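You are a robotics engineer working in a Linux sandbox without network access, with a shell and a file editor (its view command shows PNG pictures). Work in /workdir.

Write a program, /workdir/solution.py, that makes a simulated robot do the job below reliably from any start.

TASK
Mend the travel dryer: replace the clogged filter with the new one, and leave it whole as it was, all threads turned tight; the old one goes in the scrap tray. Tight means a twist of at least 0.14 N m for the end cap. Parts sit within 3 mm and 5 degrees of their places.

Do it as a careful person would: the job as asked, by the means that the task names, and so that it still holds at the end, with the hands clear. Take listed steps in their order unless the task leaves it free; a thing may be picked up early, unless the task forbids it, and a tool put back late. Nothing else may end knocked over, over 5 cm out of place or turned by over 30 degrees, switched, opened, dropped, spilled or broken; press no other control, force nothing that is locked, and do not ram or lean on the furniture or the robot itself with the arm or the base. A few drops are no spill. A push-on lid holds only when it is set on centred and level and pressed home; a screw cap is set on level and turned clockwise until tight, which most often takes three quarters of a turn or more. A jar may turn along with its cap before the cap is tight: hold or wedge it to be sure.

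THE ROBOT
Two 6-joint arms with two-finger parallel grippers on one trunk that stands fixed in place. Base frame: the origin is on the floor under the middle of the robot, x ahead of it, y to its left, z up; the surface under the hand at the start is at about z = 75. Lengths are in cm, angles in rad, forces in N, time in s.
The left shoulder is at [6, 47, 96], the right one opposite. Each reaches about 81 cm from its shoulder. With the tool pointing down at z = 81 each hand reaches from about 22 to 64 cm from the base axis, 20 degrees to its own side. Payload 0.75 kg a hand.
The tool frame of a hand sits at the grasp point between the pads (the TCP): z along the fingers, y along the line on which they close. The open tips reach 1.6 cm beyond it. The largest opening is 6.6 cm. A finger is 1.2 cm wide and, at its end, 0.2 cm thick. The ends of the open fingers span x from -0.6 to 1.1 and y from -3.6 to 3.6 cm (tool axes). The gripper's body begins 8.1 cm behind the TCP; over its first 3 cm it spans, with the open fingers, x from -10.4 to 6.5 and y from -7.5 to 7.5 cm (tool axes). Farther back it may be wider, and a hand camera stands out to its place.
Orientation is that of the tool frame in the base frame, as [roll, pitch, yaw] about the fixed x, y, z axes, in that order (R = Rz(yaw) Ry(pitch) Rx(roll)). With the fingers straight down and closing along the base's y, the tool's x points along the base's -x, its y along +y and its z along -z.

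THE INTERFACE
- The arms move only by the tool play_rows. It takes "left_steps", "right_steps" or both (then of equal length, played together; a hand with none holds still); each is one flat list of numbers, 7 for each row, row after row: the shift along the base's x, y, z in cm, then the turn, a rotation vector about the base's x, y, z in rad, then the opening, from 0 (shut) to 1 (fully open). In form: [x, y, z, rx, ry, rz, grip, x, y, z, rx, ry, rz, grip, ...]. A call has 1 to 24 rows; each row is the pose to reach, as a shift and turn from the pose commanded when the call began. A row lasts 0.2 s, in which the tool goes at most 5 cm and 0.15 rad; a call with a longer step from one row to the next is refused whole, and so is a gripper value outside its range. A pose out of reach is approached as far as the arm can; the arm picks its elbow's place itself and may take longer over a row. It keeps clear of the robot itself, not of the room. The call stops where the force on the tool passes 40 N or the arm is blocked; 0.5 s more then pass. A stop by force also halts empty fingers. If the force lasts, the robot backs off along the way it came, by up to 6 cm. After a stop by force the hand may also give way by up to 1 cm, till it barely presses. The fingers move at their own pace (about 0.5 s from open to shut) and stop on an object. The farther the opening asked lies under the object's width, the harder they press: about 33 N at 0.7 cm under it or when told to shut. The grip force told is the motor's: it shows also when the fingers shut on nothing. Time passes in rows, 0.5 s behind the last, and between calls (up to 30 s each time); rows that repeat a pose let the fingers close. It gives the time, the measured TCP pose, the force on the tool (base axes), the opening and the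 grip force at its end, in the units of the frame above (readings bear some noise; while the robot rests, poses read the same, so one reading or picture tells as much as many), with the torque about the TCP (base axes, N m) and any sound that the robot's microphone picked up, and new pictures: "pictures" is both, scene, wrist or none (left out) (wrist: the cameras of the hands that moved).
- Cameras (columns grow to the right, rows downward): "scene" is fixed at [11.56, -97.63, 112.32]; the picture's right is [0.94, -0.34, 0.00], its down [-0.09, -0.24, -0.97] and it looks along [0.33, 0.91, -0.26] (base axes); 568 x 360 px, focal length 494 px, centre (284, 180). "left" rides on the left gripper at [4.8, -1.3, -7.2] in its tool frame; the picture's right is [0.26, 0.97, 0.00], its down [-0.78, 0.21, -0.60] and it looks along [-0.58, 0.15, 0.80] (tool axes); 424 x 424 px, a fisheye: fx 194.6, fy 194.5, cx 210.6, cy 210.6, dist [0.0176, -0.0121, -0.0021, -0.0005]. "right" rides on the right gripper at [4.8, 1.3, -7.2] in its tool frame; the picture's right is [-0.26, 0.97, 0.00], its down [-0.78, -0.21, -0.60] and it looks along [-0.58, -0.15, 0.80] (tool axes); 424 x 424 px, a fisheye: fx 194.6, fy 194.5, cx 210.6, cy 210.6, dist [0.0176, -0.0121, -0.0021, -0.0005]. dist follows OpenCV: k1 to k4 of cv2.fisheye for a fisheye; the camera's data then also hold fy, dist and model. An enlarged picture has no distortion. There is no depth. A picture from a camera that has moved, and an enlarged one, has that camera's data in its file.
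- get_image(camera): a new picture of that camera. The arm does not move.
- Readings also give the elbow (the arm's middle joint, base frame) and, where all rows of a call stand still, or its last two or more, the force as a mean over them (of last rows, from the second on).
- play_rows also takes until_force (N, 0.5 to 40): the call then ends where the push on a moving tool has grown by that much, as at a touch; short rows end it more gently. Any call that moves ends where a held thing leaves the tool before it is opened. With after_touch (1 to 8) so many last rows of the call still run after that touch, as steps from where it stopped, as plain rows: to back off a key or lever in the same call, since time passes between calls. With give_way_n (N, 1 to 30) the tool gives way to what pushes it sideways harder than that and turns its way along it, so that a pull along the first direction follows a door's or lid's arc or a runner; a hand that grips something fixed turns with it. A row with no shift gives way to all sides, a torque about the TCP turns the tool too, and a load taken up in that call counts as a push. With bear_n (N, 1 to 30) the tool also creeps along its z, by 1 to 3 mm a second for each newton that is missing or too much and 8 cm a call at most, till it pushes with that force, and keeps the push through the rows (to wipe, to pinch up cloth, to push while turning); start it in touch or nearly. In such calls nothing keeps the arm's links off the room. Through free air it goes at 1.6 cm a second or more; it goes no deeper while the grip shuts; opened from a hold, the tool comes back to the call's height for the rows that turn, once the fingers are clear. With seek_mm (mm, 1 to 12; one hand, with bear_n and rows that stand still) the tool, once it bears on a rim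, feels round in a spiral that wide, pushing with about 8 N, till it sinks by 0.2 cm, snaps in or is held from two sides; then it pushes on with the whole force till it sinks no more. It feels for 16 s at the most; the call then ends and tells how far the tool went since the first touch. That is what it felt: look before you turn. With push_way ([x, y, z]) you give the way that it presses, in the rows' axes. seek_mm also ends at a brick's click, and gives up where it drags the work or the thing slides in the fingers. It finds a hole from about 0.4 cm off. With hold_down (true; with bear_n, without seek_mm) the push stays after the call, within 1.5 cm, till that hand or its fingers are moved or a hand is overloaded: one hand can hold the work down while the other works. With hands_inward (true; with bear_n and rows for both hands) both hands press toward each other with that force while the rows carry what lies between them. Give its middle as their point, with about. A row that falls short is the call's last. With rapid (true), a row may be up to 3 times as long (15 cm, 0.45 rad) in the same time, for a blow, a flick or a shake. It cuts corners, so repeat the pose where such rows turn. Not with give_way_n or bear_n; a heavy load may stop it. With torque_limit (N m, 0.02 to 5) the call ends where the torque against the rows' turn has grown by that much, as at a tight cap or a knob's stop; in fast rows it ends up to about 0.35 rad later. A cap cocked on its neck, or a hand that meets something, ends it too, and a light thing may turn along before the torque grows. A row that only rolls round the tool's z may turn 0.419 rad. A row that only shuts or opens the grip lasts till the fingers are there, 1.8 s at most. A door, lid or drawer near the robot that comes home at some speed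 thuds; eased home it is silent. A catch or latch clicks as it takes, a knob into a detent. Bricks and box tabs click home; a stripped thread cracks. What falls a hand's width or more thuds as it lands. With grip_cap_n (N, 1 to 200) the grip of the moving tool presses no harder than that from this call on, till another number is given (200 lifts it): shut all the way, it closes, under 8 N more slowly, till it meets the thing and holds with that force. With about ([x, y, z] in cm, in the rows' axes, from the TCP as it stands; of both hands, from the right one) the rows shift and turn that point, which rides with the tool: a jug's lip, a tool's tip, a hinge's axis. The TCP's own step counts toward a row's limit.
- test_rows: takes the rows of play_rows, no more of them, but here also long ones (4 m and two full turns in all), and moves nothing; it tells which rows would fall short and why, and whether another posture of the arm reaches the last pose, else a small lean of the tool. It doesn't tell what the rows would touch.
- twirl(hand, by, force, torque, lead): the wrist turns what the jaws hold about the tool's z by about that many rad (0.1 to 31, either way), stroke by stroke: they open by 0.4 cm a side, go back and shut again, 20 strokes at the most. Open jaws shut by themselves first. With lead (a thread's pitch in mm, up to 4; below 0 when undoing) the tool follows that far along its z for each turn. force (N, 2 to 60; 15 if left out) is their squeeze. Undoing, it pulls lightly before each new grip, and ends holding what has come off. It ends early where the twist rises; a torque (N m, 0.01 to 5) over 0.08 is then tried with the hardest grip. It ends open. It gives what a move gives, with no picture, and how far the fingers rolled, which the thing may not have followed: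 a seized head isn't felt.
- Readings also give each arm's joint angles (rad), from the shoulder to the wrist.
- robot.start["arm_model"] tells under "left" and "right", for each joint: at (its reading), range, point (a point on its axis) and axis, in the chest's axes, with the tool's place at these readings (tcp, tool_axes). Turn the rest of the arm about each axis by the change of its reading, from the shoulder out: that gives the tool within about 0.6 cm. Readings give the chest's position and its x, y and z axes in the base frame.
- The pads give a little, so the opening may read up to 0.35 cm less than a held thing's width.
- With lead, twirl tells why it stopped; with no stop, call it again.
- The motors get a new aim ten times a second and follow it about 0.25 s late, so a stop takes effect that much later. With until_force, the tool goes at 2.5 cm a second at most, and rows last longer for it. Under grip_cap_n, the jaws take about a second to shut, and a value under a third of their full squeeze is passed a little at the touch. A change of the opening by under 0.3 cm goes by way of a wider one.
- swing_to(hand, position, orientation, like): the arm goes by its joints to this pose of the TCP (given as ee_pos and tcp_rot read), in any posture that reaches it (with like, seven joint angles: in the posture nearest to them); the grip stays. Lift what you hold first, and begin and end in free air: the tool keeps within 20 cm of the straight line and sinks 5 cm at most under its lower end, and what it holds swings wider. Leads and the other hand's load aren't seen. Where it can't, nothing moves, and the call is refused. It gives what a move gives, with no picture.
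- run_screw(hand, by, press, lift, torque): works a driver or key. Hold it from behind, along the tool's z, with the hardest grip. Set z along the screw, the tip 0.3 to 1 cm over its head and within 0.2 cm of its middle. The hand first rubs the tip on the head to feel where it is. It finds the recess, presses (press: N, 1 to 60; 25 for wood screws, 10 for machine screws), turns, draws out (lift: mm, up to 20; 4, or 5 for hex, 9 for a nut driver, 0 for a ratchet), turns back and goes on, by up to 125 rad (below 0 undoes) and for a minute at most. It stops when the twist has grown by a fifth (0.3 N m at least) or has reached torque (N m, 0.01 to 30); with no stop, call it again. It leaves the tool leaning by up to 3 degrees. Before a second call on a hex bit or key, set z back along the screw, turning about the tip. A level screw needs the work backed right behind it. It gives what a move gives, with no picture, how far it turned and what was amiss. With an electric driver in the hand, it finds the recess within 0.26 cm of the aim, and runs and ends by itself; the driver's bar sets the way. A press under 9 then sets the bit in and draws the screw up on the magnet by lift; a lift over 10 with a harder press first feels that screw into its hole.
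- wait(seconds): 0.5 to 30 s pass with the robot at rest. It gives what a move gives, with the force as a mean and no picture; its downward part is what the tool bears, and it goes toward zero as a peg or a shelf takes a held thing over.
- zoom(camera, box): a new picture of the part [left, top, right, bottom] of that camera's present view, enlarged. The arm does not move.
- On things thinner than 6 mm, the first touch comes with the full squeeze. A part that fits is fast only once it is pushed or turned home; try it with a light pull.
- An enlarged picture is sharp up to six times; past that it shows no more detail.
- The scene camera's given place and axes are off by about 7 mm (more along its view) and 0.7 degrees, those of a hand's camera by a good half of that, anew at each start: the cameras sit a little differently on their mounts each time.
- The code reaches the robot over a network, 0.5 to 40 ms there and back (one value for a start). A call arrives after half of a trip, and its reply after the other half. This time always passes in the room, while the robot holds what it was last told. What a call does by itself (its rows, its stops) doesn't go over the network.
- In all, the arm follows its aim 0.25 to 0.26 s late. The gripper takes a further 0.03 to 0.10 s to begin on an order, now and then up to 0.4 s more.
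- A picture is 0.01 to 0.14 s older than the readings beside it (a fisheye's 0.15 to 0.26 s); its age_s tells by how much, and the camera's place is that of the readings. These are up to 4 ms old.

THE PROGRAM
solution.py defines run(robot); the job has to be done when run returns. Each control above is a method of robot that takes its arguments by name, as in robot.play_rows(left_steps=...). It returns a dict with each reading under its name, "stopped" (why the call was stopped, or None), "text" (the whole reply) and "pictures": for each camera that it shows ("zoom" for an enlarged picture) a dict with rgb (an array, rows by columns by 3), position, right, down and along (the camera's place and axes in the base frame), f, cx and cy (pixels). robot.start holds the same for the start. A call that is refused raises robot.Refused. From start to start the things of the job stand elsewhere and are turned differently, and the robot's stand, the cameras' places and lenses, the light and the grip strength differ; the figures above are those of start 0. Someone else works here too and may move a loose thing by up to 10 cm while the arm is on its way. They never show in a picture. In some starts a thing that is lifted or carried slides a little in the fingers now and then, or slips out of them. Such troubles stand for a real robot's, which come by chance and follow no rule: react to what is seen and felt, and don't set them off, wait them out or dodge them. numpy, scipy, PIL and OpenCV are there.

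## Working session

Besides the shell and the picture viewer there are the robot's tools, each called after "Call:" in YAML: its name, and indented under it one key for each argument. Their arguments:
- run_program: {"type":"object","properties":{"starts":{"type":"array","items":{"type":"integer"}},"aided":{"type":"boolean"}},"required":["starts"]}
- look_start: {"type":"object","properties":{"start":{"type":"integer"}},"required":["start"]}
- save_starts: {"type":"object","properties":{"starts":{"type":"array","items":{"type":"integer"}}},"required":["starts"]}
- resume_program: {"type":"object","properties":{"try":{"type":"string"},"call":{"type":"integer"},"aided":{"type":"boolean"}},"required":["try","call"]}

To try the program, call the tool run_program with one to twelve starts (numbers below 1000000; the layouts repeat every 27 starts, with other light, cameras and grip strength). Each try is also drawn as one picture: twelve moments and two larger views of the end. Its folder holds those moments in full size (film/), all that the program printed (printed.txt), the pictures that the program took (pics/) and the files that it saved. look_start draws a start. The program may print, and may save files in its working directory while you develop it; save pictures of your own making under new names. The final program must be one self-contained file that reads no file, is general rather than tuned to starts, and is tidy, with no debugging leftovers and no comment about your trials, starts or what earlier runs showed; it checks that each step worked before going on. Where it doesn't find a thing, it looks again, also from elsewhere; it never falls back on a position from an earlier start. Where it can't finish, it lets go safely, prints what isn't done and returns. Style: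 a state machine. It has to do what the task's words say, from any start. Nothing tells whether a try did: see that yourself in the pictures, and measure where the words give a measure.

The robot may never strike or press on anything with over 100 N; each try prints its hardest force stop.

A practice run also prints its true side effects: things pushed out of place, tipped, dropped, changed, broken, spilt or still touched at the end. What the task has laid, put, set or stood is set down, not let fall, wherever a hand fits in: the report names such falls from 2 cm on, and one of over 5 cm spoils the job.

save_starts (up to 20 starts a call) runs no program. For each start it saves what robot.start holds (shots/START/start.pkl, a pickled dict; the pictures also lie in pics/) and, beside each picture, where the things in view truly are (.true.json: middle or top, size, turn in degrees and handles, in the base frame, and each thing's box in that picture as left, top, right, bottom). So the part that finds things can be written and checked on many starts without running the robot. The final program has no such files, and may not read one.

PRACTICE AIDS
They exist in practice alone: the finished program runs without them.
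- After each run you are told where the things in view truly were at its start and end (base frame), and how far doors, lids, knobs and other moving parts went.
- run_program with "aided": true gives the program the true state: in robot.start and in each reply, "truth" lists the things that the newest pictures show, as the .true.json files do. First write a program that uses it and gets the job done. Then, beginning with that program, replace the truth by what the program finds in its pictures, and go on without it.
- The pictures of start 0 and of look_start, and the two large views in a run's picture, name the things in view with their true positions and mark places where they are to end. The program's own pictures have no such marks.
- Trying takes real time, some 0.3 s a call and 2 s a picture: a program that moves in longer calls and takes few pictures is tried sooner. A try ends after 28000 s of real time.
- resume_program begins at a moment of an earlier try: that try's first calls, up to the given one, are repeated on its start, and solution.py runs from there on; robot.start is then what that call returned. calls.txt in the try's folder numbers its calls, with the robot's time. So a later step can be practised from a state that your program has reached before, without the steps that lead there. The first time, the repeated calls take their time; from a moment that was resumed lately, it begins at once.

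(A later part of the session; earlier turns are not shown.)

```bash
cd /workdir && ls runs/061_start548637/pics | grep png | tr '\n' ' '; cat tools/strip.py; cat src/h_moves.py
```

```text
000_left.png 000_right.png 000_scene.png 002_zoom.png 003_right.png 007_zoom.png 008_left.png 010_left.png 011_zoom.png 012_zoom.png 015_left.png 016_zoom.png 018_left.png 019_zoom.png 023_zoom.png 024_right.png 028_zoom.png 035_left.png 036_zoom.png 039_zoom.png 042_zoom.png 044_zoom.png 046_zoom.png 060_zoom.png 062_zoom.png 065_zoom.png 079_zoom.png 081_zoom.png 084_zoom.png 098_zoom.png 101_left.png 104_zoom.png 113_left.png 114_zoom.png 115_left.png 116_zoom.png 119_zoom.png 121_zoom.png 123_zoom.png 127_zoom.png 129_left.png 131_zoom.png 144_right.png 147_zoom.png 148_right.png 149_zoom.png 151_zoom.png 153_zoom.png 156_zoom.png 157_zoom.png 162_right.png 164_zoom.png 171_zoom.png 173_right.png 177_zoom.png 178_right.png 181_zoom.png 187_left.png 188_zoom.png 192_left.png 193_zoom.png 195_left.png 196_zoom.png 198_zoom.png 200_zoom.png 207_zoom.png 209_zoom.png 211_zoom.png 214_zoom.png 218_zoom.png 222_left.png 223_zoom.png 226_zoom.png 228_zoom.png 230_zoom.png 235_zoom.png 237_zoom.png 240_zoom.png 242_zoom.png 244_zoom.png 246_zoom.png 248_zoom.png 252_zoom.png 257_left.png 258_zoom.png 260_zoom.png 262_zoom.png 264_zoom.png 270_zoom.png 272_zoom.png 274_zoom.png 276_zoom.png 278_zoom.png 281_zoom.png 283_zoom.png 286_zoom.png 296_zoom.png 298_zoom.png 300_zoom.png 302_zoom.png 313_zoom.png 316_zoom.png 318_zoom.png 332_zoom.png 334_left.png 335_zoom.png 338_zoom.png 340_zoom.png 342_zoom.png 344_zoom.png 372_zoom.png 374_zoom.png 377_zoom.png 404_zoom.png 406_zoom.png 409_zoom.png 427_zoom.png 430_left.png 432_zoom.png 440_left.png 441_zoom.png 445_left.png 446_zoom.png 448_zoom.png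 451_zoom.png 456_zoom.png 458_zoom.png 460_zoom.png 462_zoom.png 472_zoom.png 474_zoom.png 476_zoom.png 487_zoom.png 489_zoom.png 491_zoom.png 506_zoom.png import sys, glob
from PIL import Image, ImageDraw
import numpy as np
cols,S=int(sys.argv[1]),int(sys.argv[2]); items=[]
for a in sys.argv[3:]:
    if "s" in a: run=a.replace("s","_start")
    else: items.append((run,glob.glob(f"/workdir/runs/{run}/pics/{int(a):03d}_*.png")[0]))
W=Image.new("RGB",(cols*S,S*-(-len(items)//cols))); d=ImageDraw.Draw(W)
for i,(run,f) in enumerate(items):
    m=Image.open(f).convert("RGB").resize((S,S),Image.LANCZOS)
    m=Image.fromarray((255*(np.asarray(m)/255.)**0.75).astype("uint8"))
    W.paste(m,(S*(i%cols),S*(i//cols))); d.text((S*(i%cols)+3,S*(i//cols)+2),run[9:]+" "+f.split("/")[-1][:-4],fill=(255,255,0))
W.save("/tmp/m.png")
class Worker(Bench):
    """The moves that the job is made of."""

    PITCH = 0.3
    STROKE = 2.85
    TIGHT = 0.14
    WRIST_FRICTION = 0.14

    def __init__(self, robot):
        super().__init__(robot)
        self.holding, self.way_back, self.cap_from_handle = False, [], None

    def hold_poses(self, rotation_in_handle):
        """The right hand's poses far from the handle, near it and on it."""
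        frame = turn(UP * self.handle_yaw)
        rotation, above = frame @ rotation_in_handle, frame @ np.cross([1, 0, 0], -rotation_in_handle[:, 1])
        grip = self.right.neck + frame @ [11.3, 0, -DRYER.HANDLE_DEPTH] + 0.3 * above
        return [(grip + back * frame[:, 0] + up * above, rotation) for back, up in ((7, 9), (2, 6), (0, 0))]

    def hold_grip(self):
        """A grip on the handle that the right arm reaches, and the arm's posture in front of it."""
        hand = self.right
        for lean, roll in ((1.15, 0), (1.15, 0.3), (1.15, -0.3), (1.1, 0.55), (1.1, -0.55), (1.0, 0.8), (1.0, -0.8)):
            grip = turn([roll, 0, 0]) @ pointing(math.pi, lean)
            poses = self.hold_poses(grip)
            postures = [hand.posture(*poses[0], wrist)
                        for wrist in ((0, -0.8), (1.2, -0.8), (-1.2, -0.8), (1.2, 1), (-1.2, 1))]
            postures = [angles for angles in postures if angles is not None and abs(angles[5]) < 2.4]
            if postures and all(hand.stretch(*pose) < hand.WRIST_REACH for pose in poses):
                return grip, min(postures, key=lambda angles: norm(angles - hand.angles))
        raise Trouble("the handle is out of the right hand's reach")

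    def sight_dryer(self, across, gain=1.0):
        """Looks where the dryer stands as the right hand has it, and levels that hand by it."""
        hand = self.right
        fit = hand.see_dryer(hand.neck, self.handle_yaw, across)
        if not fit:
            raise Trouble("the dryer is not in front of the right hand")
        hand.neck, self.handle_yaw = hand.level_by(fit, gain), bearing(fit.rotation[:, 0])

    def hold(self):
        """The right hand takes the handle's end, well away from the switch."""
        hand = self.right
        if self.holding:
            return
        if self.left.position[1] < self.left.neck[1] + 13:
            self.rest(self.left)
        self.rest(hand)
        hand.neck = self.left.neck
        grip, posture = self.hold_grip()
        hand.swing_to(*self.hold_poses(grip)[0], posture)
        self.way_back = self.hold_poses(grip)[:1]
        for step, across in enumerate((5.5, 1.0)):
            hand.move(*self.hold_poses(grip)[step], within=0.6)
            self.sight_dryer(across, 0.5 if step else 1.0)
        self.way_back = self.hold_poses(grip)[1::-1]
        hand.move(*self.hold_poses(grip)[2], within=0.15, pace=1.0, tries=3)
        hand.set_opening(0, grip_cap_n=200)
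        self.holding = True
        if not 2.7 < hand.opening < 3.7:
            raise Trouble("the right hand did not get hold of the handle")

    def release(self):
        hand = self.right
        if self.way_back:
            hand.set_opening(FULL_OPENING)
            self.holding = False
            while self.way_back:
                hand.move(*self.way_back.pop(0), within=1.0, pace=1.5)
            hand.swing_to(hand.rest_position, TOOL_DOWN, hand.posture(hand.rest_position, TOOL_DOWN))

    def come_over(self, hand, part, top):
        """Brings the open hand over a part, where the deck doesn't hide it; returns the grip's rotation."""
        rotation, room = self.grip_rotation(hand, part, top)
        if room < 1.0 and self.holding and top[2] < TABLE + 8:
            self.rest(hand)
            self.release()
            rotation, _ = self.grip_rotation(hand, part, top)
        above = hand.grip_position(part, top, rotation) + (part.bite + 4.5) * UP
        above[0] = max(above[0], self.DECK_FRONT + 4.0)
        self.travel(hand, above, rotation)
        return rotation

    def see_on_dryer(self, hand, part):
        """The pose of the dryer's topmost part. The right hand goes by the teal body to find it."""
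        body = hand is self.right and hand.see_dryer(hand.neck, self.handle_yaw, 4.5)
        if body:
            sight = body.position - hand.camera
            neck = hand.camera + sight * (hand.neck[2] - hand.camera[2]) / sight[2]
            fit = hand.see(part, neck + part.seat * UP, 0.9, 0.08, 1.4)
            if fit:
                return fit
        return hand.find(part, hand.neck + part.seat * UP, 4.0)

    def over_dryer(self, hand, part):
        """Brings the open hand over the dryer's topmost part; returns its top and the grip's rotation."""
        rotation = self.come_over(hand, part, hand.neck + part.seat * UP)
        for step in ([0, 0, 0], [-2.5, 0, 0], [2.5, 2.5, 1.5]):
            hand.move(hand.position + step, hand.eased(hand.position + step, rotation), within=1.0)
            fit = self.see_on_dryer(hand, part)
            if fit:
                top = hand.level_by(fit)
                hand.neck = at_height(top, hand.neck[2])
                return top, rotation
        raise Trouble(f"the {part.name} is not where it was")

    def grip_on_dryer(self, hand, part, showing):
        top = hand.close_in(showing, *self.over_dryer(hand, showing))
        hand.neck = top - part.seat * UP
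        hand.clasp(part, top)

    def lift_off(self, hand, beneath):
        """Lifts the load, which may slide in the fingers, till its foot is clear of the thing beneath it."""
        start, top = hand.position, hand.neck + beneath.seat * UP
        for _ in range(4):
            rise = max(0.5, top[2] + 2.2 - hand.load_foot()[2])
            stopped = hand.glide(hand.position + rise * UP, hand.rotation, pace=0.4)["stopped"]
            hand.check_load()
            clear = hand.load_foot()[2] > top[2] + 1.2
            if clear or stopped:
                break
        if clear and not self.holding:
            left_behind = hand.see(beneath, top, 1.0)
            clear = left_behind and left_behind.position[2] < top[2] + 1.2
        if not clear:
            hand.move(start, hand.rotation, within=0.3, pace=0.4, tries=2)
            raise Trouble(f"the {hand.load.name} does not come off the dryer")

    def lift_from_table(self, hand, part):
        """Comes over a part, anew if it stands elsewhere than was thought, and picks it up. What the left
        hand takes from beside the deck it stands elsewhere first, for a grip from which it sees the neck."""
        seen = part in self.on_table
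        for _ in range(6):
            if not seen:
                self.find_part(hand, part)
            expected = self.on_table[part]
            rotation = self.come_over(hand, part, expected)
            seen = hand.find(part, expected, 4.0)
            if seen:
                self.on_table[part] = hand.level_by(seen)
                if apart(self.on_table[part], expected) < 1.2:
                    hand.clasp(part, hand.close_in(part, self.on_table[part], rotation))
                    del self.on_table[part]
                    hand.glide(hand.position + 3.5 * UP, rotation, pace=1.0, settle=1)
                    if hand is self.right or not self.beside_deck(expected):
                        return
                    self.park()
        raise Trouble(f"the {part.name} is not where it was seen")

    def set_down(self, hand, foot):
        """Stands the load on a surface; returns where its top is then."""
        rotation = self.setting_rotation(hand, foot)
        self.travel(hand, *hand.pose_for_load(foot + 4.0 * UP, rotation))
        hand.check_load()
        hand.move(*hand.pose_for_load(foot + 1.3 * UP, rotation), within=0.4, pace=1.0)
        hand.bear_down(4)
        top = hand.load_pose()[0]
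        hand.let_go()
        return top

    def park(self):
        part = self.left.load
        self.on_table[part] = self.set_down(self.left, self.free_spot())

    def see_neck(self, across, showing=None):
        """Sees the left hand's load and the neck in one picture; False if the neck doesn't show."""
        hand = self.left
        corners = np.vstack([hand.load.corners_at(*hand.load_pose()), COLLAR.corners_at(hand.neck)])
        picture = hand.picture_of(corners, across - 0.5)
        if not (hand.check_load(picture, showing) or hand.check_load(None, showing)):
            raise Trouble(f"the {hand.load.name} does not lie in the fingers as it should")
        fit = measure(picture, COLLAR, hand.neck, LEVEL, across, (2, 2, 0.02, 1e-4, 1e-4, 1e-4), hand.covers(), 0)
        if fit.share > COLLAR.sure:
            hand.neck = at_height(fit.position, self.neck_height)
        return fit.share > COLLAR.sure

    def foot_from_neck(self, showing=None):
        """The way from the neck to the foot of the left hand's load, as seen now."""
        if not self.see_neck(0.8, showing):
            raise Trouble("the dryer's neck is lost from sight")
        return self.left.load_foot() - self.left.neck

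    def hover(self, height):
        """Carries the load to a place over the dryer from which the neck shows beside it."""
        hand = self.left
        hand.correction, hand.neck = self.level_at_neck, at_height(hand.neck, self.neck_height)
        for ahead in (0.0, 1.6, -1.6):
            pose = hand.pose_for_load(hand.neck + [ahead, 0, height], TOOL_DOWN)
            self.travel(hand, *pose)
            hand.move(*pose, within=0.4, tries=1)
            if self.see_neck(2.2):
                return
        raise Trouble("the dryer's neck is not to be seen")

    def line_up(self, height, within):
        """Brings the load's foot onto the dryer's axis, this high over the neck."""
        hand = self.left
        for _ in range(4):
            hand.glide(*hand.pose_for_load(hand.neck + height * UP, TOOL_DOWN), pace=0.8)
            if norm(self.foot_from_neck()[:2]) < within:
                return

    def put_on_dryer(self):
        """Sets the left hand's load in its place on the dryer, and keeps hold of it."""
        hand, part = self.left, self.left.load
        showing = SEATED_FILTER if isinstance(part, Filter) else part
        beneath = {SEATED_FILTER: BORE, CAGE: SEATED_FILTER, CAP: CAGE}[showing]
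        self.hold()
        self.hover(beneath.seat + 3.0)
        self.line_up(beneath.seat + 1.2, 0.2 if beneath.seat > part.entry else 0.8)
        for _ in range(5):
            self.line_up(part.entry + 0.4, 0.11)
            hand.glide(*hand.pose_for_load(hand.neck + (part.entry - 0.8) * UP, TOOL_DOWN), pace=0.15)
            entered = self.foot_from_neck(showing)[2] < part.entry - 0.15
            if entered and degrees_between(hand.load_pose()[1][:, 2], UP) < 5:
                hand.bear_down(5)
                if hand.load_is_home():
                    return
            hand.glide(hand.position + UP, hand.rotation, pace=0.4)
        raise Trouble(f"the {part.name} does not go into its place")

    def lift_askew(self, part, showing, fit):
        """Grips a part that lies askew on the dryer along its own axis, turns it upright about the
        highest point of its foot, so that it is not wedged any more, and lifts it."""
        hand = self.left
        for height in (5.0, 2.5, 2.0, 0.0, 0.0):
            rotation = turn(swing(UP, fit.axis)) @ TOOL_DOWN
            hand.move(fit.position + (height + 1.9 - part.bite) * fit.axis, rotation, 0.12, pace=0.8, tries=2)
            fit = hand.see(showing, fit.position, 0.8, 0.08, rotation=fit.rotation)
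            if not fit:
                raise Trouble(f"the {part.name} is not under the left hand")
        hand.clasp(part, fit.position, fit.rotation)
        foot = hand.load_foot() + part.radius * norm(fit.axis[:2]) * UP
        for rise in (0.4, 3.0):
            hand.glide(*hand.pose_for_load(foot + rise * UP, hand.rotation), pace=0.4, spin_pace=0.04)

    def sits_right(self, part):
        """Looks whether the part that the left hand has let go sits level and all the way down."""
        hand = self.left
        top = at_height(hand.position, self.neck_height + part.seat)
        fit = hand.see(part, top, 0.8, 0.15) or hand.see(part, top, 1.8, 0.15, 0.8)
        return fit and fit.lean < 4.5 and fit.position[2] - top[2] < 0.3

    def take_cap(self, top, angle):
        """Grips the cap on the dryer with the wrist rolled to this angle."""
        hand = self.left
        hand.roll_to(angle)
        hand.clasp(CAP, hand.close_in(CAP, top, hand.upright()))
        self.cap_from_handle = hand.position - self.right.position

    def turn_cap(self, by, **options):
        """Turns the held cap counterclockwise, following its thread; False if the turn was stopped."""
        hand = self.left
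        position, rotation = hand.position, hand.upright()
        for angle in np.linspace(0, by, math.ceil(abs(by) / 1.45) + 1)[1:]:
            rise = self.PITCH * angle / (2 * math.pi)
            if hand.glide(position + rise * UP, turn(angle * UP) @ rotation, settle=1, **options)["stopped"]:
                return False
        return True

    def cap_is_tight(self):
        """Turns on degree by degree and feels whether the cap stands a twist well over the one asked for."""
        for _ in range(14):
            self.left.play([np.r_[0, 0, 0, -0.015 * UP]] * 2)
            if self.left.reading("torque")[2] > 2 * self.TIGHT + self.WRIST_FRICTION:
                return True
        return False

    def cap_comes_off(self):
        """Lifts the cap by steps, each aimed anew at the dryer's axis lest it drag the cage along,
        and feels by the hand on the handle whether the dryer stays behind."""
        hand, start, held = self.left, self.left.position, self.right.position
        for _ in range(4):
            axis = self.right.position + self.cap_from_handle
            hand.glide(at_height(axis, hand.position[2] + 0.55), hand.rotation, pace=0.2)
        if (hand.position - start)[2] - (self.right.position - held)[2] > 1.1:
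            return True
        hand.move(start, hand.rotation, within=0.1, pace=0.25, tries=2)
        return False

    def draw_cap(self):
        """Undoes the cap by a stroke under a light pull, so that it rises where its thread ends."""
        hand, start = self.left, self.left.position
        for _ in range(8):
            reply = hand.glide(at_height(start, hand.position[2]), turn(self.STROKE / 4 * UP) @ hand.upright(),
                               settle=0, bear_n=1, push_way=[0, 0, 1], torque_limit=0.45)
            if reply["stopped"] or hand.position[2] > start[2] + 0.7:
                break
        return self.cap_comes_off()
```

```bash
cd /workdir && python3 tools/strip.py 5 300 061s548637 283 286 296 302 313 316 318 332 334 335 338 344 427 441 506
```

```text
(no output)
```

View /tmp/m.png

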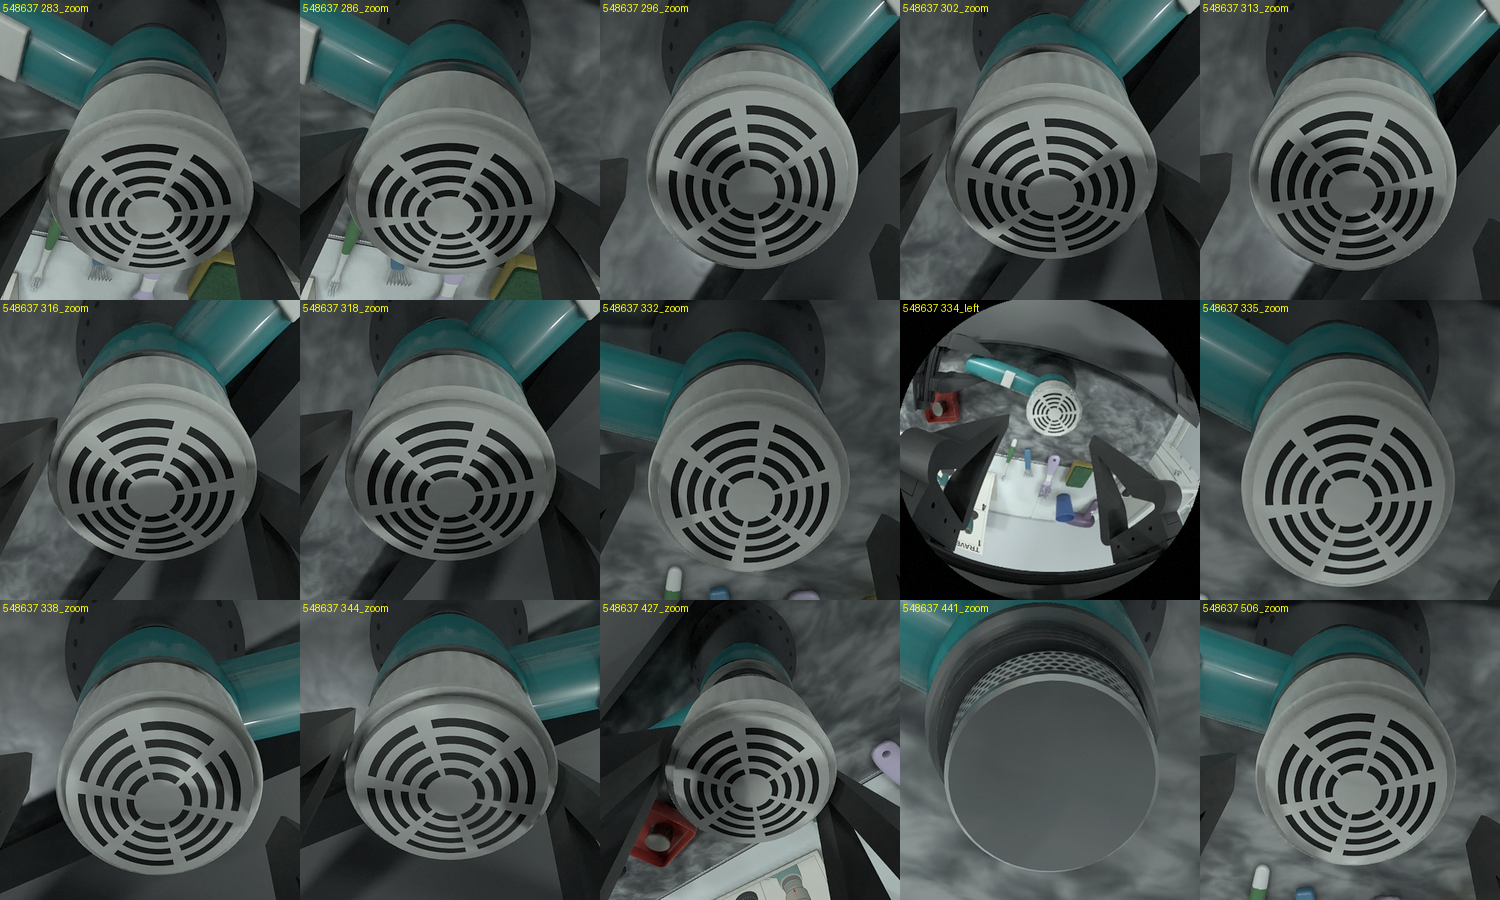

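```bash
cd /workdir && python3 tools/strip.py 3 480 061s548637 36 332 506 061s404246 319 061s300996 305 061s304154 311; cat tools/refit.py | head -40; cat src/f_hand.py | sed -n 1,220p
```

```text
#!/usr/bin/env python3
"""refit.py run [name filter]"""
import sys,time; A=sys.argv[1:]; __name__='m'
exec(open('/workdir/tools/fits.py').read())
np.set_printoptions(precision=2)
for f in loadfits(A[0]):
    if len(A)<2 or A[1] in f['thing']:
        p=pic_of(f); th=THINGS[f['thing']]
        if A[0]=='018' and f['n'] in (141,144,147,204,222): th=SEATED_FILTER
        t=time.time(); r=measure(p,th,*f['args'])
        print(f['n'],th.name,np.degrees(f['fit'][1][:2,2]).round(1),round(f['fit'][2],2),'-> d',r.position-f['fit'][0],np.degrees(r.axis[:2]).round(1),round(r.share,2),{k:round(v,1) for k,v in (r.shares or {}).items()},'m',round(r.merit,2),'t',round(time.time()-t,2))
class Hand(Arm):
    """An arm with its camera and the part that it holds. The two arms' readings disagree by a
    centimetre or more, so each hand keeps its own idea of where the dryer's neck is."""

    SQUEEZE = 32
    BALLS = np.array([[0, 3.6, 0.9, 0.8], [-0.3, 4.2, -1.8, 1.5], [-0.5, 4.8, -5.3, 2.2], [0, 5.3, -9.8, 2.3],
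                      [0, 1.8, -9.8, 2.5], [-8.2, 0.8, -10.2, 2.2], [-4.5, 0, -11.5, 2.0], [4.8, 1.3, -8.2, 1.7],
                      [0, 0, -14.5, 3.0], [0, 0, -19.0, 3.5]])
    BALLS = np.vstack([BALLS, BALLS * [1, -1, 1, 1]])

    def __init__(self, link, side):
        super().__init__(link, side)
        self.eye = Eye(link, self)
        self.outward = np.array([0.0, math.copysign(1.0, self.shoulder[1]), 0.0])
        self.rest_position = np.array([30.0, 0.0, 107.0]) + 32 * self.outward
        self.load, self.load_position, self.load_rotation = None, None, None
        self.neck = None

    def play(self, rows, **options):
        reply = super().play(rows, **options)
        if self.load and self.opening < 2 * self.load.radius - 1.0:
            part, self.load = self.load, None
            raise Trouble(f"the {part.name} slipped out of the {self.side} hand")
        return reply

    def balls(self, position, rotation):
        """Middles and radii of balls that fill the hand and its load at this pose."""
        balls = self.BALLS
        if self.load:
            middle = self.load_position - self.load_rotation[:, 2] * self.load.height / 2
            balls = np.vstack([balls, [*middle, self.load.radius]])
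        return position + balls[:, :3] @ rotation.T, balls[:, 3]

    def load_pose(self):
        return self.position + self.rotation @ self.load_position, self.rotation @ self.load_rotation

    def load_foot(self):
        top, rotation = self.load_pose()
        return top - self.load.height * rotation[:, 2]

    def covers(self):
        """The bodies that stand in the camera's way."""
        bodies = [self.position + corners @ self.rotation.T for corners in finger_shapes(self.opening)]
        return bodies + [self.load.corners_at(*self.load_pose())] if self.load else bodies

    @property
    def camera(self):
        return self.position + self.rotation @ self.eye.place

    def picture_of(self, corners, across):
        return self.eye.look_at(corners, 4 + across * self.eye.lens.focal[0] / norm(corners.mean(0) - self.camera))

    def see(self, thing, position, across=0.6, tilt=0.04, deep=None, rotation=LEVEL, lenience=0.0):
        """The pose of a round thing that stands about where it is expected; None if it doesn't."""
        picture = self.picture_of(thing.corners_at(position, rotation), across)
        fit = measure(picture, thing, position, rotation, across, (1, 1, 1, tilt, tilt, 1e-4), self.covers(), deep)
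        return fit if fit.share > thing.sure - lenience else None

    def see_dryer(self, neck, yaw, across):
        """The pose of the dryer near this one; None if it isn't there."""
        picture, fits = self.picture_of(DRYER.corners_at(neck, turn(UP * yaw)), across), []
        for by in (0, -0.15, 0.15, -0.33, 0.33):
            fit = measure(picture, DRYER, neck + 5 * (heading(yaw) - heading(yaw + by)), turn(UP * (yaw + by)),
                          across, (1.5, 1.5, 1.5, 0.05, 0.05, 0.15), self.covers())
            handle, barrel, collar = (fit.shares.get(group, 0) for group in range(3))
            if fit.share > DRYER.sure and handle > 0.4 and barrel + collar > 0.6:
                fits.append(fit)
            if len(fits) >= 2:
                break
        return max(fits, key=lambda fit: fit.merit, default=None)

    def see_askew(self, thing, middle, deep):
        """The pose of a round thing that leans: its rim alone first tells which way."""
        ring = Ring("rim", thing.circle, 0)
        picture, trust = self.picture_of(ring.corners_at(middle), 1.0), (1, 1, 1, 0.15, 0.15, 1e-4)
        fit = max((measure(picture, ring, middle, turn(0.3 * heading(way)), 1.0, trust, self.covers(), deep)
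                   for way in np.radians(np.arange(0, 360, 45))), key=lambda fit: fit.merit)
        fit = fit.share > 0.7 and fit.lean > 6 and self.see(thing, fit.position, 0.3, 0.08, 0.6, fit.rotation)
        return fit if fit and fit.share > 0.75 else None

    def see_circle(self, thing, middle, askew=False):
        """Looks closely whether a circle at a thing's level is that thing, standing upright or,
        if that is allowed, askew; returns its pose if so. From afar some of its rims merge."""
        distance = norm(middle - self.camera)
        deep = 0.5 + 0.05 * distance
        fit = self.see(thing, middle, 0.45, 0.08, deep, lenience=0.12 if distance > 22 else 0.0)
        if askew and not (fit and fit.share > 0.75):
            fit = self.see_askew(thing, middle + 0.6 * UP, deep) or fit
        return fit if fit and fit.lean < (30 if askew else 12) and abs(fit.position[2] - middle[2]) < deep else None

    def find(self, thing, position, extent, picture=None, askew=False):
        """The pose of a round thing within `extent` of a point; None if it isn't there."""
        for middle, clearness in find_circles(picture or self.eye.look(), position, extent, thing.circle, 3):
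            fit = clearness > 0.25 and self.see_circle(thing, middle, askew)
            if fit:
                return fit
        return None

    def level_by(self, fit, gain=1.0):
        """Corrects the hand's rotation by a thing that is upright, and returns the thing's position."""
        change = turn(gain * swing(fit.axis, UP))
        self.correction = change @ self.correction
        return self.position + change @ (fit.position - self.position)

    def upright(self):
        """The nearest rotation with the fingers straight down."""
        return turn(swing(-self.rotation[:, 2], UP)) @ self.rotation

    @staticmethod
    def grip_position(part, top, rotation):
        """Where the TCP goes for the fingertips to reach down the part's sides by its bite.
        Leaning fingers stay higher and reach past its middle."""
        ahead = rotation[:, 2] * [1, 1, 0]
        return top + ahead - (part.bite - 0.95 * norm(ahead)) * UP - 1.75 * rotation[:, 2]

    def close_in(self, part, top, rotation):
        """Centres the open fingers over a part and then round it, looking again at each step; returns its top."""
        height = part.bite + 0.9
        for step in range(14):
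            aim = self.grip_position(part, top, rotation) + height * UP
            self.move(aim, rotation, 0.12, pace=1.5 if height else 0.5, tries=1)
            fit = self.see(part, top, lenience=0.15)
            if not fit:
                raise Trouble(f"the {part.name} is not under the {self.side} hand")
            top = self.level_by(fit, 0.6 if height else 0.0)
            miss = self.grip_position(part, top, rotation) + height * UP - self.position
            centred = norm(miss[:2]) < part.aim + 0.03 * max(height, step - 1)
            if not height and centred and abs(miss[2]) < 0.2:
                return top
            if centred and abs(miss[2]) < 0.7 or step == 2:
                height = 0.0
        raise Trouble(f"the {self.side} hand does not come to rest round the {part.name}")

    def clasp(self, part, top, rotation=LEVEL):
        """Shuts the fingers on a part and notes how it lies in them."""
        self.set_opening(0, grip_cap_n=self.SQUEEZE)
        if abs(self.opening - 2 * part.radius + 0.17) > 0.3:
            raise Trouble(f"the {self.side} hand did not get hold of the {part.name}")
        self.load = part
        self.load_position = (top - self.position) @ self.rotation * [1, 0, 1]
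        self.load_rotation = self.rotation.T @ rotation

    def check_load(self, picture=None, showing=None):
        """Looks how the part lies in the fingers now: it may have slid or tipped between them."""
        part, (position, rotation), fits = showing or self.load, self.load_pose(), []
        picture = picture or self.picture_of(part.corners_at(position, rotation), 1.2)
        for slide, tip, across in ((0, 0, 0.5), (0.6, 0, 1.4), (0.4, 0.25, 1.2), (0.4, -0.25, 1.2)):
            fits.append(measure(picture, part, position - slide * UP, turn(tip * self.rotation[:, 1]) @ rotation,
                                across, (1, 1, 1, 0.15, 0.15, 1e-4), self.covers()[:2]))
            if fits[-1].share > 0.75:
                break
        fit = max(fits, key=lambda fit: fit.merit)
        if fit.share < part.sure:
            return False
        self.load_position = (fit.position - self.position) @ self.rotation
        self.load_rotation = self.rotation.T @ fit.rotation
        return True

    def load_is_home(self):
        """Whether the load is down in its place on the dryer."""
        top = self.load_pose()[0]
        return apart(top, self.neck) < 1.0 and top[2] - self.neck[2] < self.load.seat + 0.85

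    def pose_for_load(self, foot, rotation):
        """The tool's pose, near this rotation, at which its load stands upright on a point."""
        rotation = turn(swing(rotation @ self.load_rotation[:, 2], UP)) @ rotation
        return foot + self.load.height * UP - rotation @ self.load_position, rotation

    def bear_down(self, force, rows=10):
        return self.stand(rows, bear_n=force, push_way=[0, 0, -1])

    def let_go(self):
        """Opens the fingers and lifts them clear of what they held."""
        part, self.load = self.load, None
        self.set_opening(2 * part.radius + 1.8)
        self.glide(self.position + (part.bite + 1.2) * UP, self.rotation, pace=0.8)
        self.grip = 1.0
```

View /tmp/m.png

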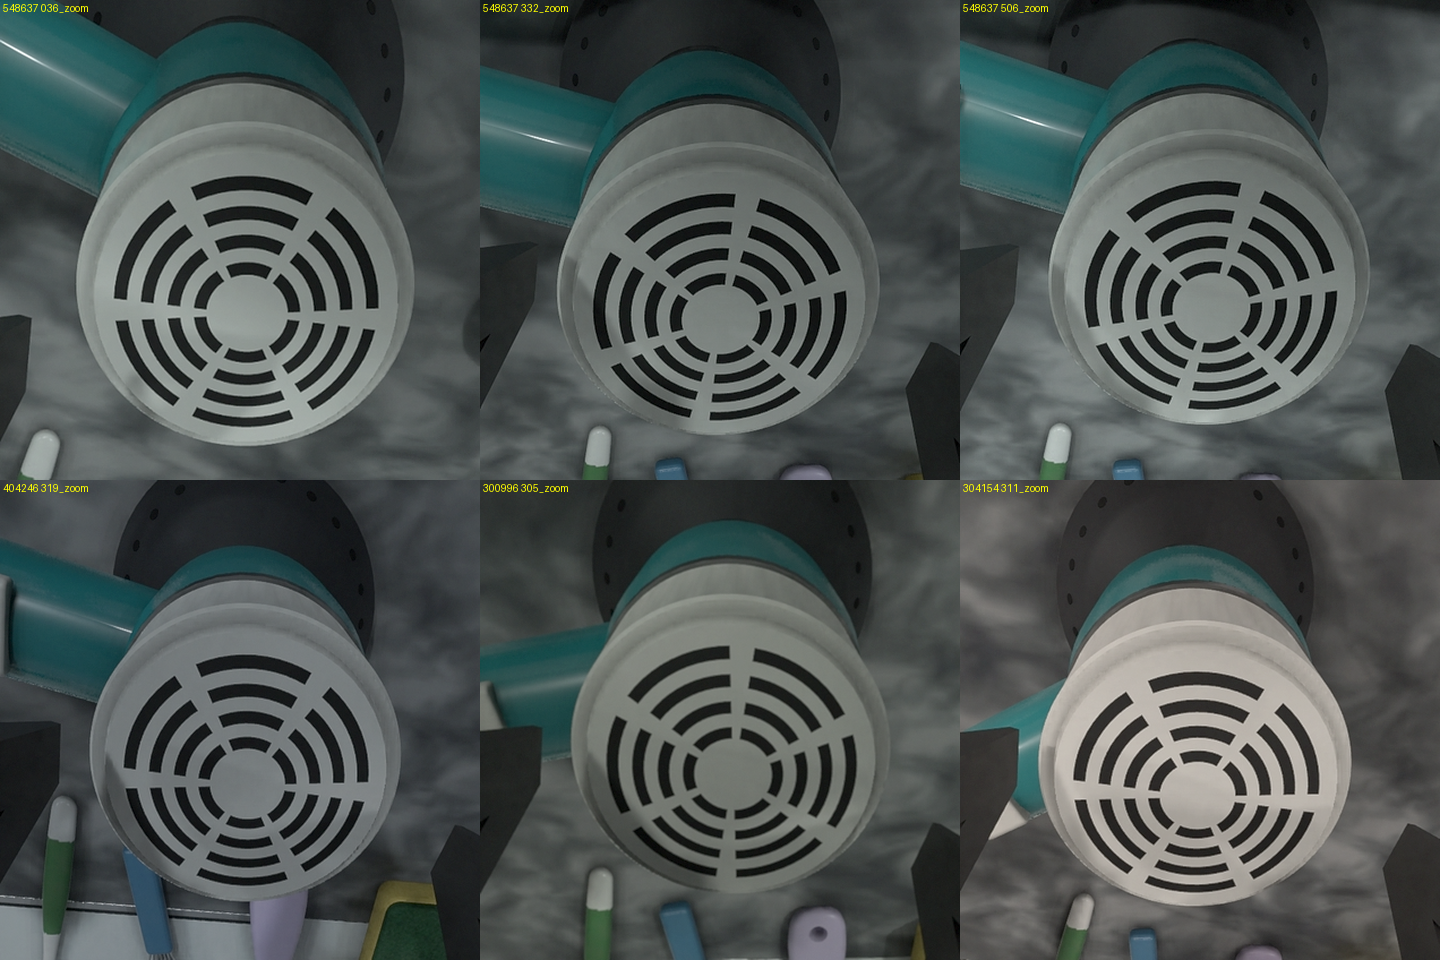

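```bash
cd /workdir && cat tools/b.sh && cat src/dbg.py && cat tools/digest.py && tools/b.sh && wc -l solution.py
```

```text
#!/bin/bash
# build an experiment: b.sh exp_file
cd /workdir; cat src/[a-z]_*.py src/dbg.py "$@" > solution.py; python3 -m py_compile solution.py


import pickle, traceback, time as _time
np.set_printoptions(precision=2, suppress=True, linewidth=200)
LOG, FITS, LINKS, REAL = [], [], [], []
_call = Link.call
import builtins
LINES = []
def print(*a):
    line = " ".join(str(x) for x in a); LINES.append(line)
    if not line.startswith(" ") and " #" not in line[:24] and not line.startswith("cpu"): builtins.print(f"#{len(LOG)}", line[-400:] if not line.startswith("Done") else "Done")
def _said(reply):
    return " | ".join(l for l in reply["text"].split("\n") if l and not l.startswith(("left_", "right_", "chest", "time", "left joints", "right joints")))
def _logged(self, control, **kw):
    if not LINKS: LINKS.append(self)
    t0 = _time.time(); out = _call(self, control, **kw); REAL.append((control, _time.time() - t0, self.readings["time"]))
    LOG.append((len(LOG) + 1, control, kw, {k: v for k, v in self.readings.items() if k not in ("pictures", "arm_model")}))
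    opts = {k: v for k, v in kw.items() if not k.endswith("_steps")}
    if control == "swing_to" or (control == "play_rows" and (opts or out["stopped"] or "sound" in out["text"] or "microphone" in out["text"])):
        s = kw.get("hand") or ("left" if "left_steps" in kw else "right"); r = self.readings
        print(f"    #{len(LOG)} t={r['time']:.0f} {s[0]} {opts if control == 'play_rows' else control} p={np.array(r[s + '_ee_pos'])} F={r[s + '_force']} T={r[s + '_torque']} w={r[s + '_gripper_width']} gf={r[s + '_gripper_force']} j6={r[s + '_joint angles'][6]} {_said(out)[:330]}")
    return out
Link.call = _logged
def truth(name):
    for t in LINKS[0].readings.get("truth", []):
        if t["name"] == name and "centre" in t: return t
_measure = measure
def measure(picture, thing, position, rotation, across, trust, covers=(), deep=None):
    fit = _measure(picture, thing, position, rotation, across, trust, covers, deep)
    t = truth({"dryer": "cordless travel dryer", "empty neck": "cordless travel dryer", "dryer's neck": "cordless travel dryer", "filter in the neck": "new filter"}.get(thing.name, thing.name))
    extra = f"true {t['centre']} y{t['yaw']:.0f} t{t['tilt']}" if t else ""
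    print(f"  #{len(LOG)} see {thing.name}: {fit.position} d={fit.position - position} tilt={np.degrees(fit.axis[:2]).round(1)} share={fit.share:.2f}" + (f" yaw={math.degrees(bearing(fit.rotation[:, 0])):.0f}" if thing is DRYER else ""), extra)
    ok, jpg = cv2.imencode(".png", np.asarray(picture.data["rgb"], np.uint8))
    FITS.append(dict(n=len(LOG), png=jpg, data={k: v for k, v in picture.data.items() if k != "rgb"}, place=picture.place, axes=picture.axes, thing=thing.name,
                     args=(position, rotation, across, trust, list(covers), deep), fit=(fit.position, fit.rotation, fit.share), truth=t))
    return fit
def _trace(cls, name, show=None):
    f = getattr(cls, name)
    def g(self, *a, **k):
        print(f"{name} #{len(LOG)} t={LINKS[0].readings['time'] if LINKS else 0:.0f}", *[getattr(x, "name", getattr(x, "side", "")) for x in a if hasattr(x, "name") or hasattr(x, "side")])
        if show is None and isinstance(self, Job): STATES.append((len(LOG), name, _snapshot(self)))
        return f(self, *a, **k)
    g.__name__ = name; g.__doc__ = f.__doc__
    setattr(cls, name, g)
STATES = []
def _plain(v):
    if isinstance(v, Thing): return ("thing", v.name)
    if isinstance(v, dict): return {_plain(k): _plain(x) for k, x in v.items()}
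    if isinstance(v, list): return [_plain(x) for x in v]
    return v
def _back(v):
    if isinstance(v, tuple) and len(v) == 2 and isinstance(v[0], str) and v[0] == "thing": return {t.name: t for t in (CAP, CAGE, OLD_FILTER, NEW_FILTER, BORE, SEATED_FILTER)}[v[1]]
    if isinstance(v, dict): return {_back(k): _back(x) for k, x in v.items()}
    if isinstance(v, list): return [_back(x) for x in v]
    return v
def _snapshot(job):
    pick = lambda o, skip: _plain({k: v for k, v in vars(o).items() if k not in skip and not callable(v)})
    return copy.deepcopy(dict(job=pick(job, ("link", "left", "right")), **{h.side: (pick(h, ("link", "eye")), h.eye.place, h.eye.axes) for h in (job.left, job.right)}))
for _n in ("prepare", "take_stock", "inspect", "clear_askew_part", "unscrew_cap", "remove_cage", "remove_old_filter", "recover", "scrap_old_filter", "fetch_old_filter", "insert_new_filter", "put_cage_back", "put_cap_back", "tighten_cap", "finish"): _trace(Job, _n)
for _n in ("lift_off", "hold", "release", "park", "take_cap", "find_dryer", "find_part", "find_tray", "put_on_dryer", "lift_askew", "topmost"): _trace(Job, _n, 1)
_level = Hand.level_by
def _level_by(self, fit, gain=1.0):
    out = _level(self, fit, gain)
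    if gain == 1: print("    lean", self.side, np.degrees(turn_vector(self.correction)).round(1), out)
    return out
Hand.level_by = _level_by
_cal = Eye.calibrate
def _calibrate(self):
    ok = _cal(self); print("  calibrate", self.arm.side, ok, self.place); return ok
Eye.calibrate = _calibrate
_check = Hand.check_load
def _check_load(self, *a):
    ok = _check(self, *a); print("    load", ok, self.load_position, np.degrees(self.load_rotation[:2, 2]).round(1), self.opening); return ok
Hand.check_load = _check_load
_neck = Job.foot_from_neck
def _look_at_neck(self, *a, **k):
    out = _neck(self, *a, **k); print("    off", out, np.degrees(self.left.load_pose()[1][:2, 2]).round(1), "F", self.left.reading("force")); return out
Job.foot_from_neck = _look_at_neck
_travel = Job.travel
def _travelled(self, hand, position, rotation):
    way = [(hand.position, hand.rotation)]; move = hand.move
    def spy(p, r=None, **k): way.append((p, r)); return move(p, r, **k)
    hand.move = spy; obstacles = self.obstacles(hand); ends = self.gaps(hand, [way[0], (position, hand.eased(position, rotation))])
    try: _travel(self, hand, position, rotation)
    finally: del hand.move
    poses = [(a + t * (b - a), turn(t * turn_vector(B @ A.T)) @ A) for (a, A), (b, B) in zip(way, way[1:]) for t in np.linspace(0, 1, 24)]
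    gaps = self.gaps(hand, poses); short = np.minimum(3.5, ends - 0.3) - gaps; k = short.argmax()
    print(f"    travel #{len(LOG)}", hand.side[0], bool(hand.load), *[p.round(0) for p, _ in way], f"short {short[k]:.1f} gap {gaps[k]:.1f} at", obstacles[k].round(0))
Job.travel = _travelled
Job.MOST_TROUBLES = 4
Job.MISHAPS = (Trouble,)
_play = Arm.play
def _played(self, rows, **o):
    out = _play(self, rows, **o)
    if len(rows) == 2 and rows[0][5] == -0.015: print("    twist", self.reading("torque"), self.angles[5])
    return out
Arm.play = _played
RESUME = None
def run(robot):
    try:
        if RESUME:
            folder, state = RESUME; d = pickle.load(open(f"/workdir/runs/{folder}/log.pkl", "rb"))
            now = dict(robot.start); robot.start = d["start"]; job = Job(robot); job.link.readings.update(now); LINKS.append(job.link)
            snap = [s for n, name, s in d["states"] if name == state][0]; vars(job).update(_back(snap["job"]))
            for h in (job.left, job.right): vars(h).update(_back(snap[h.side][0])); h.eye.place, h.eye.axes = snap[h.side][1:]
            experiment(job, state)
        else:
            Job(robot).work()
    except Exception:
        print(traceback.format_exc()[-900:])
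    print("cpu", round(_time.process_time()), "calls", len(LOG))
    open("debug.txt", "w").write("\n".join(LINES))
    pickle.dump(dict(log=LOG, fits=FITS, real=REAL, states=STATES, start=robot.start), open("log.pkl", "wb"))
def experiment(job, state):
    state = getattr(job, state)
    while state: state = state()
#!/usr/bin/env python3
"""digest.py run : margins of each try"""
import sys,glob,re,pickle,numpy as np
np.set_printoptions(precision=2,suppress=True,linewidth=200)
for f in sorted(glob.glob(f'/workdir/runs/{sys.argv[1]}_*/debug.txt')):
    L=open(f).read().split('\n'); d=pickle.load(open(f.replace('debug.txt','log.pkl'),'rb'))
    tw=[float(l.split(']')[0].split()[-1]) for l in L if 'twist' in l[:12]]
    offs=sum('    off' in l for l in L); takes=sum(l.startswith('take_cap') for l in L); holds=sum('swing_to' in l for l in L)//2
    low={}
    for l in L:
        m=re.match(r'  #(\d+) see (.*?):.*share=([\d.]+)',l)
        if m: low.setdefault(m[2],{}).setdefault(m[1],[]).append(float(m[3]))
    low={k.split()[-1][:4]+k[0]:sorted(max(x) for x in v.values())[:2] for k,v in low.items()}
    loads=np.array([[float(x) for x in re.findall(r'-?\d+\.\d*',l)] for l in L if l.startswith('    load')])
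    snd=[(n,l[:70]) for n,c,kw,r in d['log'] if c=='play_rows' for l in r['text'].split('\n') if 'sound' in l.lower() or 'microphone' in l.lower() or 'reach' in l]
    F=max(max(np.linalg.norm(r[s+'_force']) for s in('left','right')) for n,c,kw,r in d['log'])
    print(f.split('/')[-2],'twist',tw,'offs',offs,'takes',takes,'holds',holds,'Fmax',round(F),'loadfail',sum('load False' in l for l in L),L[-1],snd[:3])
    print('     ',' '.join(f'{k}={v}' for k,v in low.items()))
1766 solution.py
```

Call:
run_program:
  starts: [548637,891379]

```text
start 548637: the program ran to its end; ended at 431 s after 279 calls; force stops 0; side effects: none; picture: runs/062_start548637/film.png
truly, at the start (base frame, cm): cordless travel dryer middle [24.9, 9.6, 83.4], turned -104.0 degrees; new filter middle [31.1, 28.7, 76.5], turned 22.0 degrees; end cap middle [25.8, 13.4, 92.5], turned -104.0 degrees; scrap tray top [34.7, -16.1, 75.4], turned -79.0 degrees; scrap tray middle [34.7, -16.1, 76.4], turned -79.0 degrees; old toothbrush middle [51.0, 6.5, 75.8], turned -10.0 degrees; brush-cleaning rake middle [50.1, 13.0, 75.7], turned 10.0 degrees; sponge middle [50.0, 30.0, 76.6]
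truly, at the end (base frame, cm): cordless travel dryer middle [23.9, 10.0, 83.4], turned -102.0 degrees; end cap middle [24.8, 13.8, 92.5], turned 29.0 degrees; clogged filter middle [35.2, -15.5, 76.9], turned -56.0 degrees; scrap tray top [34.7, -16.1, 75.4], turned -79.0 degrees; scrap tray middle [34.7, -16.1, 76.4], turned -79.0 degrees; sponge middle [50.0, 30.0, 76.6]; hair dryer plug middle [52.8, 52.5, 79.1], turned -90.0 degrees; brush-cleaning rake middle [50.1, 13.0, 75.7], turned 10.0 degrees; lilac hairbrush middle [55.6, 21.0, 76.4], turned 3.0 degrees; plastic cup middle [65.5, 30.0, 80.0], turned -90.0 degrees; old toothbrush middle [51.0, 6.5, 75.8], turned -10.0 degrees
truly, parts that move: spray bottle trigger turns from 0 (shut) to 20 (open) degrees: -0 at the start, -0 to -0 on the way, -0 at the end; hair dryer switch slides from 0 (shut) to 24 (open) mm: -0 at the start, -0 to -0 on the way, -0 at the end
#279 Done

start 891379: the program ran to its end; ended at 446 s after 278 calls; force stops 0; side effects: none; picture: runs/062_start891379/film.png
truly, at the start (base frame, cm): cordless travel dryer middle [29.1, -0.6, 83.4], turned -128.0 degrees; new filter middle [26.1, 15.6, 76.5], turned -76.0 degrees; end cap middle [31.5, 2.5, 92.5], turned -128.0 degrees; scrap tray top [31.1, -22.4, 75.4], turned -68.0 degrees; sponge middle [50.0, 20.0, 76.6]; scrap tray middle [31.1, -22.4, 76.4], turned -68.0 degrees; brush-cleaning rake middle [50.1, 3.0, 75.7], turned 10.0 degrees; lilac hairbrush middle [55.6, 11.0, 76.4], turned 3.0 degrees; old toothbrush middle [51.0, -3.5, 75.8], turned -10.0 degrees; hair dryer plug middle [52.8, 42.5, 79.1], turned -90.0 degrees; plastic cup middle [65.5, 20.0, 80.0], turned -90.0 degrees
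truly, at the end (base frame, cm): cordless travel dryer middle [28.5, -0.3, 83.4], turned -124.0 degrees; end cap middle [30.7, 2.9, 92.5], turned -4.0 degrees; clogged filter middle [31.6, -22.1, 76.9], turned -96.0 degrees; scrap tray top [31.1, -22.4, 75.4], turned -68.0 degrees; scrap tray middle [31.1, -22.4, 76.4], turned -68.0 degrees; hair dryer plug middle [52.8, 42.5, 79.1], turned -90.0 degrees; sponge middle [50.0, 20.0, 76.6]; dryer leaflet middle [66.5, -28.5, 88.3], turned -90.0 degrees
truly, parts that move: spray bottle trigger turns from 0 (shut) to 20 (open) degrees: -0 at the start, -0 to -0 on the way, -0 at the end; hair dryer switch slides from 0 (shut) to 24 (open) mm: -0 at the start, -0 to -0 on the way, -0 at the end
#278 Done
```

```bash
cd /workdir && python3 tools/final.py && cmp solution.py /tmp/solution_061.py && echo restored; cat tools/seats.py; cat src/e_eye.py; cat runs/061_start548637/pics/332_zoom.json
```

```text
unused: ['run']
  idle in edges ['picture', 'position', 'rotation']
  idle in edges ['picture']
  idle in edges ['picture']
1649 lines; longest 120 ; prints 3 ; comments 0
restored
#!/usr/bin/env python3
import sys,glob,re,numpy as np
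np.set_printoptions(precision=2,suppress=True,linewidth=200)
vec=lambda s:np.array(s.split(),float)
for f in sorted(sum((glob.glob(f'/workdir/runs/{a}_*/debug.txt') for a in sys.argv[1:]),[])):
    T=open(f).read(); out=[]
    for seg in T.split('\nput_on_dryer')[1:]:
        seg=re.split(r'\n(?:put_cage_back|put_cap_back|finish|recover)',seg)[0]
        m=re.search(r"'bear_n': 5.*?p=\[(.*?)\]",seg)
        if not m: continue
        before=seg[:m.start()]; offs=re.findall(r'off \[(.*?)\].*F \[(.*?)\]',before); o=vec(offs[-1][0]); F=vec(offs[-1][1])
        top=vec(re.findall(r'see (?:filter in|mesh|end)[^:]*: \[(.*?)\]',before)[-1]); ld=vec(re.findall(r'load True \[(.*?)\]',before)[-1])
        sink=vec(m[1])[2]-ld[2]-top[2]
        after=re.findall(r'see (?:filter in|mesh|end)[^:]*: \[.*?\] d=\[(.*?)\]',seg[m.end():])
        out.append(f"n{len(offs)} xy{np.hypot(*o[:2]):.2f} z{o[2]:+.2f} F{F[2]:+.0f} end{o[2]+sink:+.2f}")
    print(f.split('/')[-2][:3],f.split('_start')[1].split('/')[0].ljust(6),' | '.join(out))
def finger_edges(opening):
    """The straight edges of both fingers' outlines, in the tool frame."""
    lines = (([-2.347, 0.576, -4.0], [-0.273, 0.002, 1.779], 16, [0, -1, 0]),
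             ([-0.19, 0.002, 1.782], [0.42, 0.005, 1.806], 6, [0, -1, 0]),
             ([0.784, 0.366, 1.4], [1.312, 1.481, -1.2], 14, [0, 1, 1]))
    parts = []
    for side in (1, -1):
        for first, last, count, outward in lines:
            first, last, mirror = np.array(first), np.array(last), np.array([1, side, 1])
            points = first + (last - first) * np.linspace(0.05, 0.95, count)[:, None] + [0, opening / 2, 0]
            parts.append(Edges(points * mirror, unit(last - first) * mirror, outward * mirror, 1, len(parts)))
    return Edges.joined(parts)


def finger_shapes(opening):
    """Corners of both fingers, in the tool frame."""
    sections = ((1.8, -0.3, 0.45, 0.0, 0.25), (1.4, -0.45, 0.8, 0.0, 0.4), (-4.0, -2.4, 1.8, 0.0, 2.7))
    corners = np.array([[x, y + opening / 2, z]
                        for z, *xs, inner, outer in sections for x in xs for y in (inner, outer)])
    return [corners, corners * [1, -1, 1]]


class Eye:
    """A hand's camera. Its pictures are placed in the base frame by the arm's readings."""

    def __init__(self, link, arm):
        self.link, self.arm = link, arm
        self.lens = Picture(link.robot.start["pictures"][arm.side])
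        self.place = (self.lens.place - arm.position) @ arm.rotation
        self.axes = turn(turn_vector(arm.rotation.T @ self.lens.axes))

    def placed(self, data):
        rotation = self.arm.rotation
        return Picture(data, self.arm.position + rotation @ self.place, rotation @ self.axes)

    def look(self):
        return self.placed(self.link.call("get_image", camera=self.arm.side)["pictures"][self.arm.side])

    def look_at(self, points, margin=8):
        """The most detailed picture that holds these points."""
        pixels = self.placed(self.lens.data).project(np.asarray(points))
        low, high = pixels.min(0), pixels.max(0)
        half = min(140, max(36, (high - low).max() / 2 + margin))
        middle = np.clip((low + high) / 2, half, np.array(self.lens.grey.shape[::-1]) - half)
        box = [int(value) for value in (*(middle - half), *(middle + half))]
        data = self.link.call("zoom", camera=self.arm.side, box=box)["pictures"]["zoom"]
        return self.placed(data) if data["f"] > self.lens.focal[0] else self.look()

    def calibrate(self):
        """Corrects the camera's place on the hand by where the fingers appear."""
        position, rotation = self.arm.position, self.arm.rotation
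        fingers = finger_edges(self.arm.opening)
        edges = fingers.placed(position, rotation)
        picture = self.look_at(edges.points, 22)
        shift, = best_shifts(picture, edges, shift_grid(picture, position, 1.0, 1.8, 0.1), 0.1, 1)
        fit = fit_edges(picture, fingers.placed, position, rotation, shift, 0.15, [0.5] * 3 + [0.006] * 3)
        if fit.share < 0.8 or min(fit.shares.values()) < 0.4:
            return False
        self.place = (picture.place - fit.position) @ fit.rotation
        self.axes = fit.rotation.T @ picture.axes
        return True


{"position": [20.35, 12.81, 104.67], "right": [-0.153, 0.9881, 0.012], "down": [0.8285, 0.1217, 0.5466], "along": [0.5387, 0.0935, -0.8373], "f": 546.4, "cx": 214.0, "cy": 359.4, "age_s": 0.244}
```

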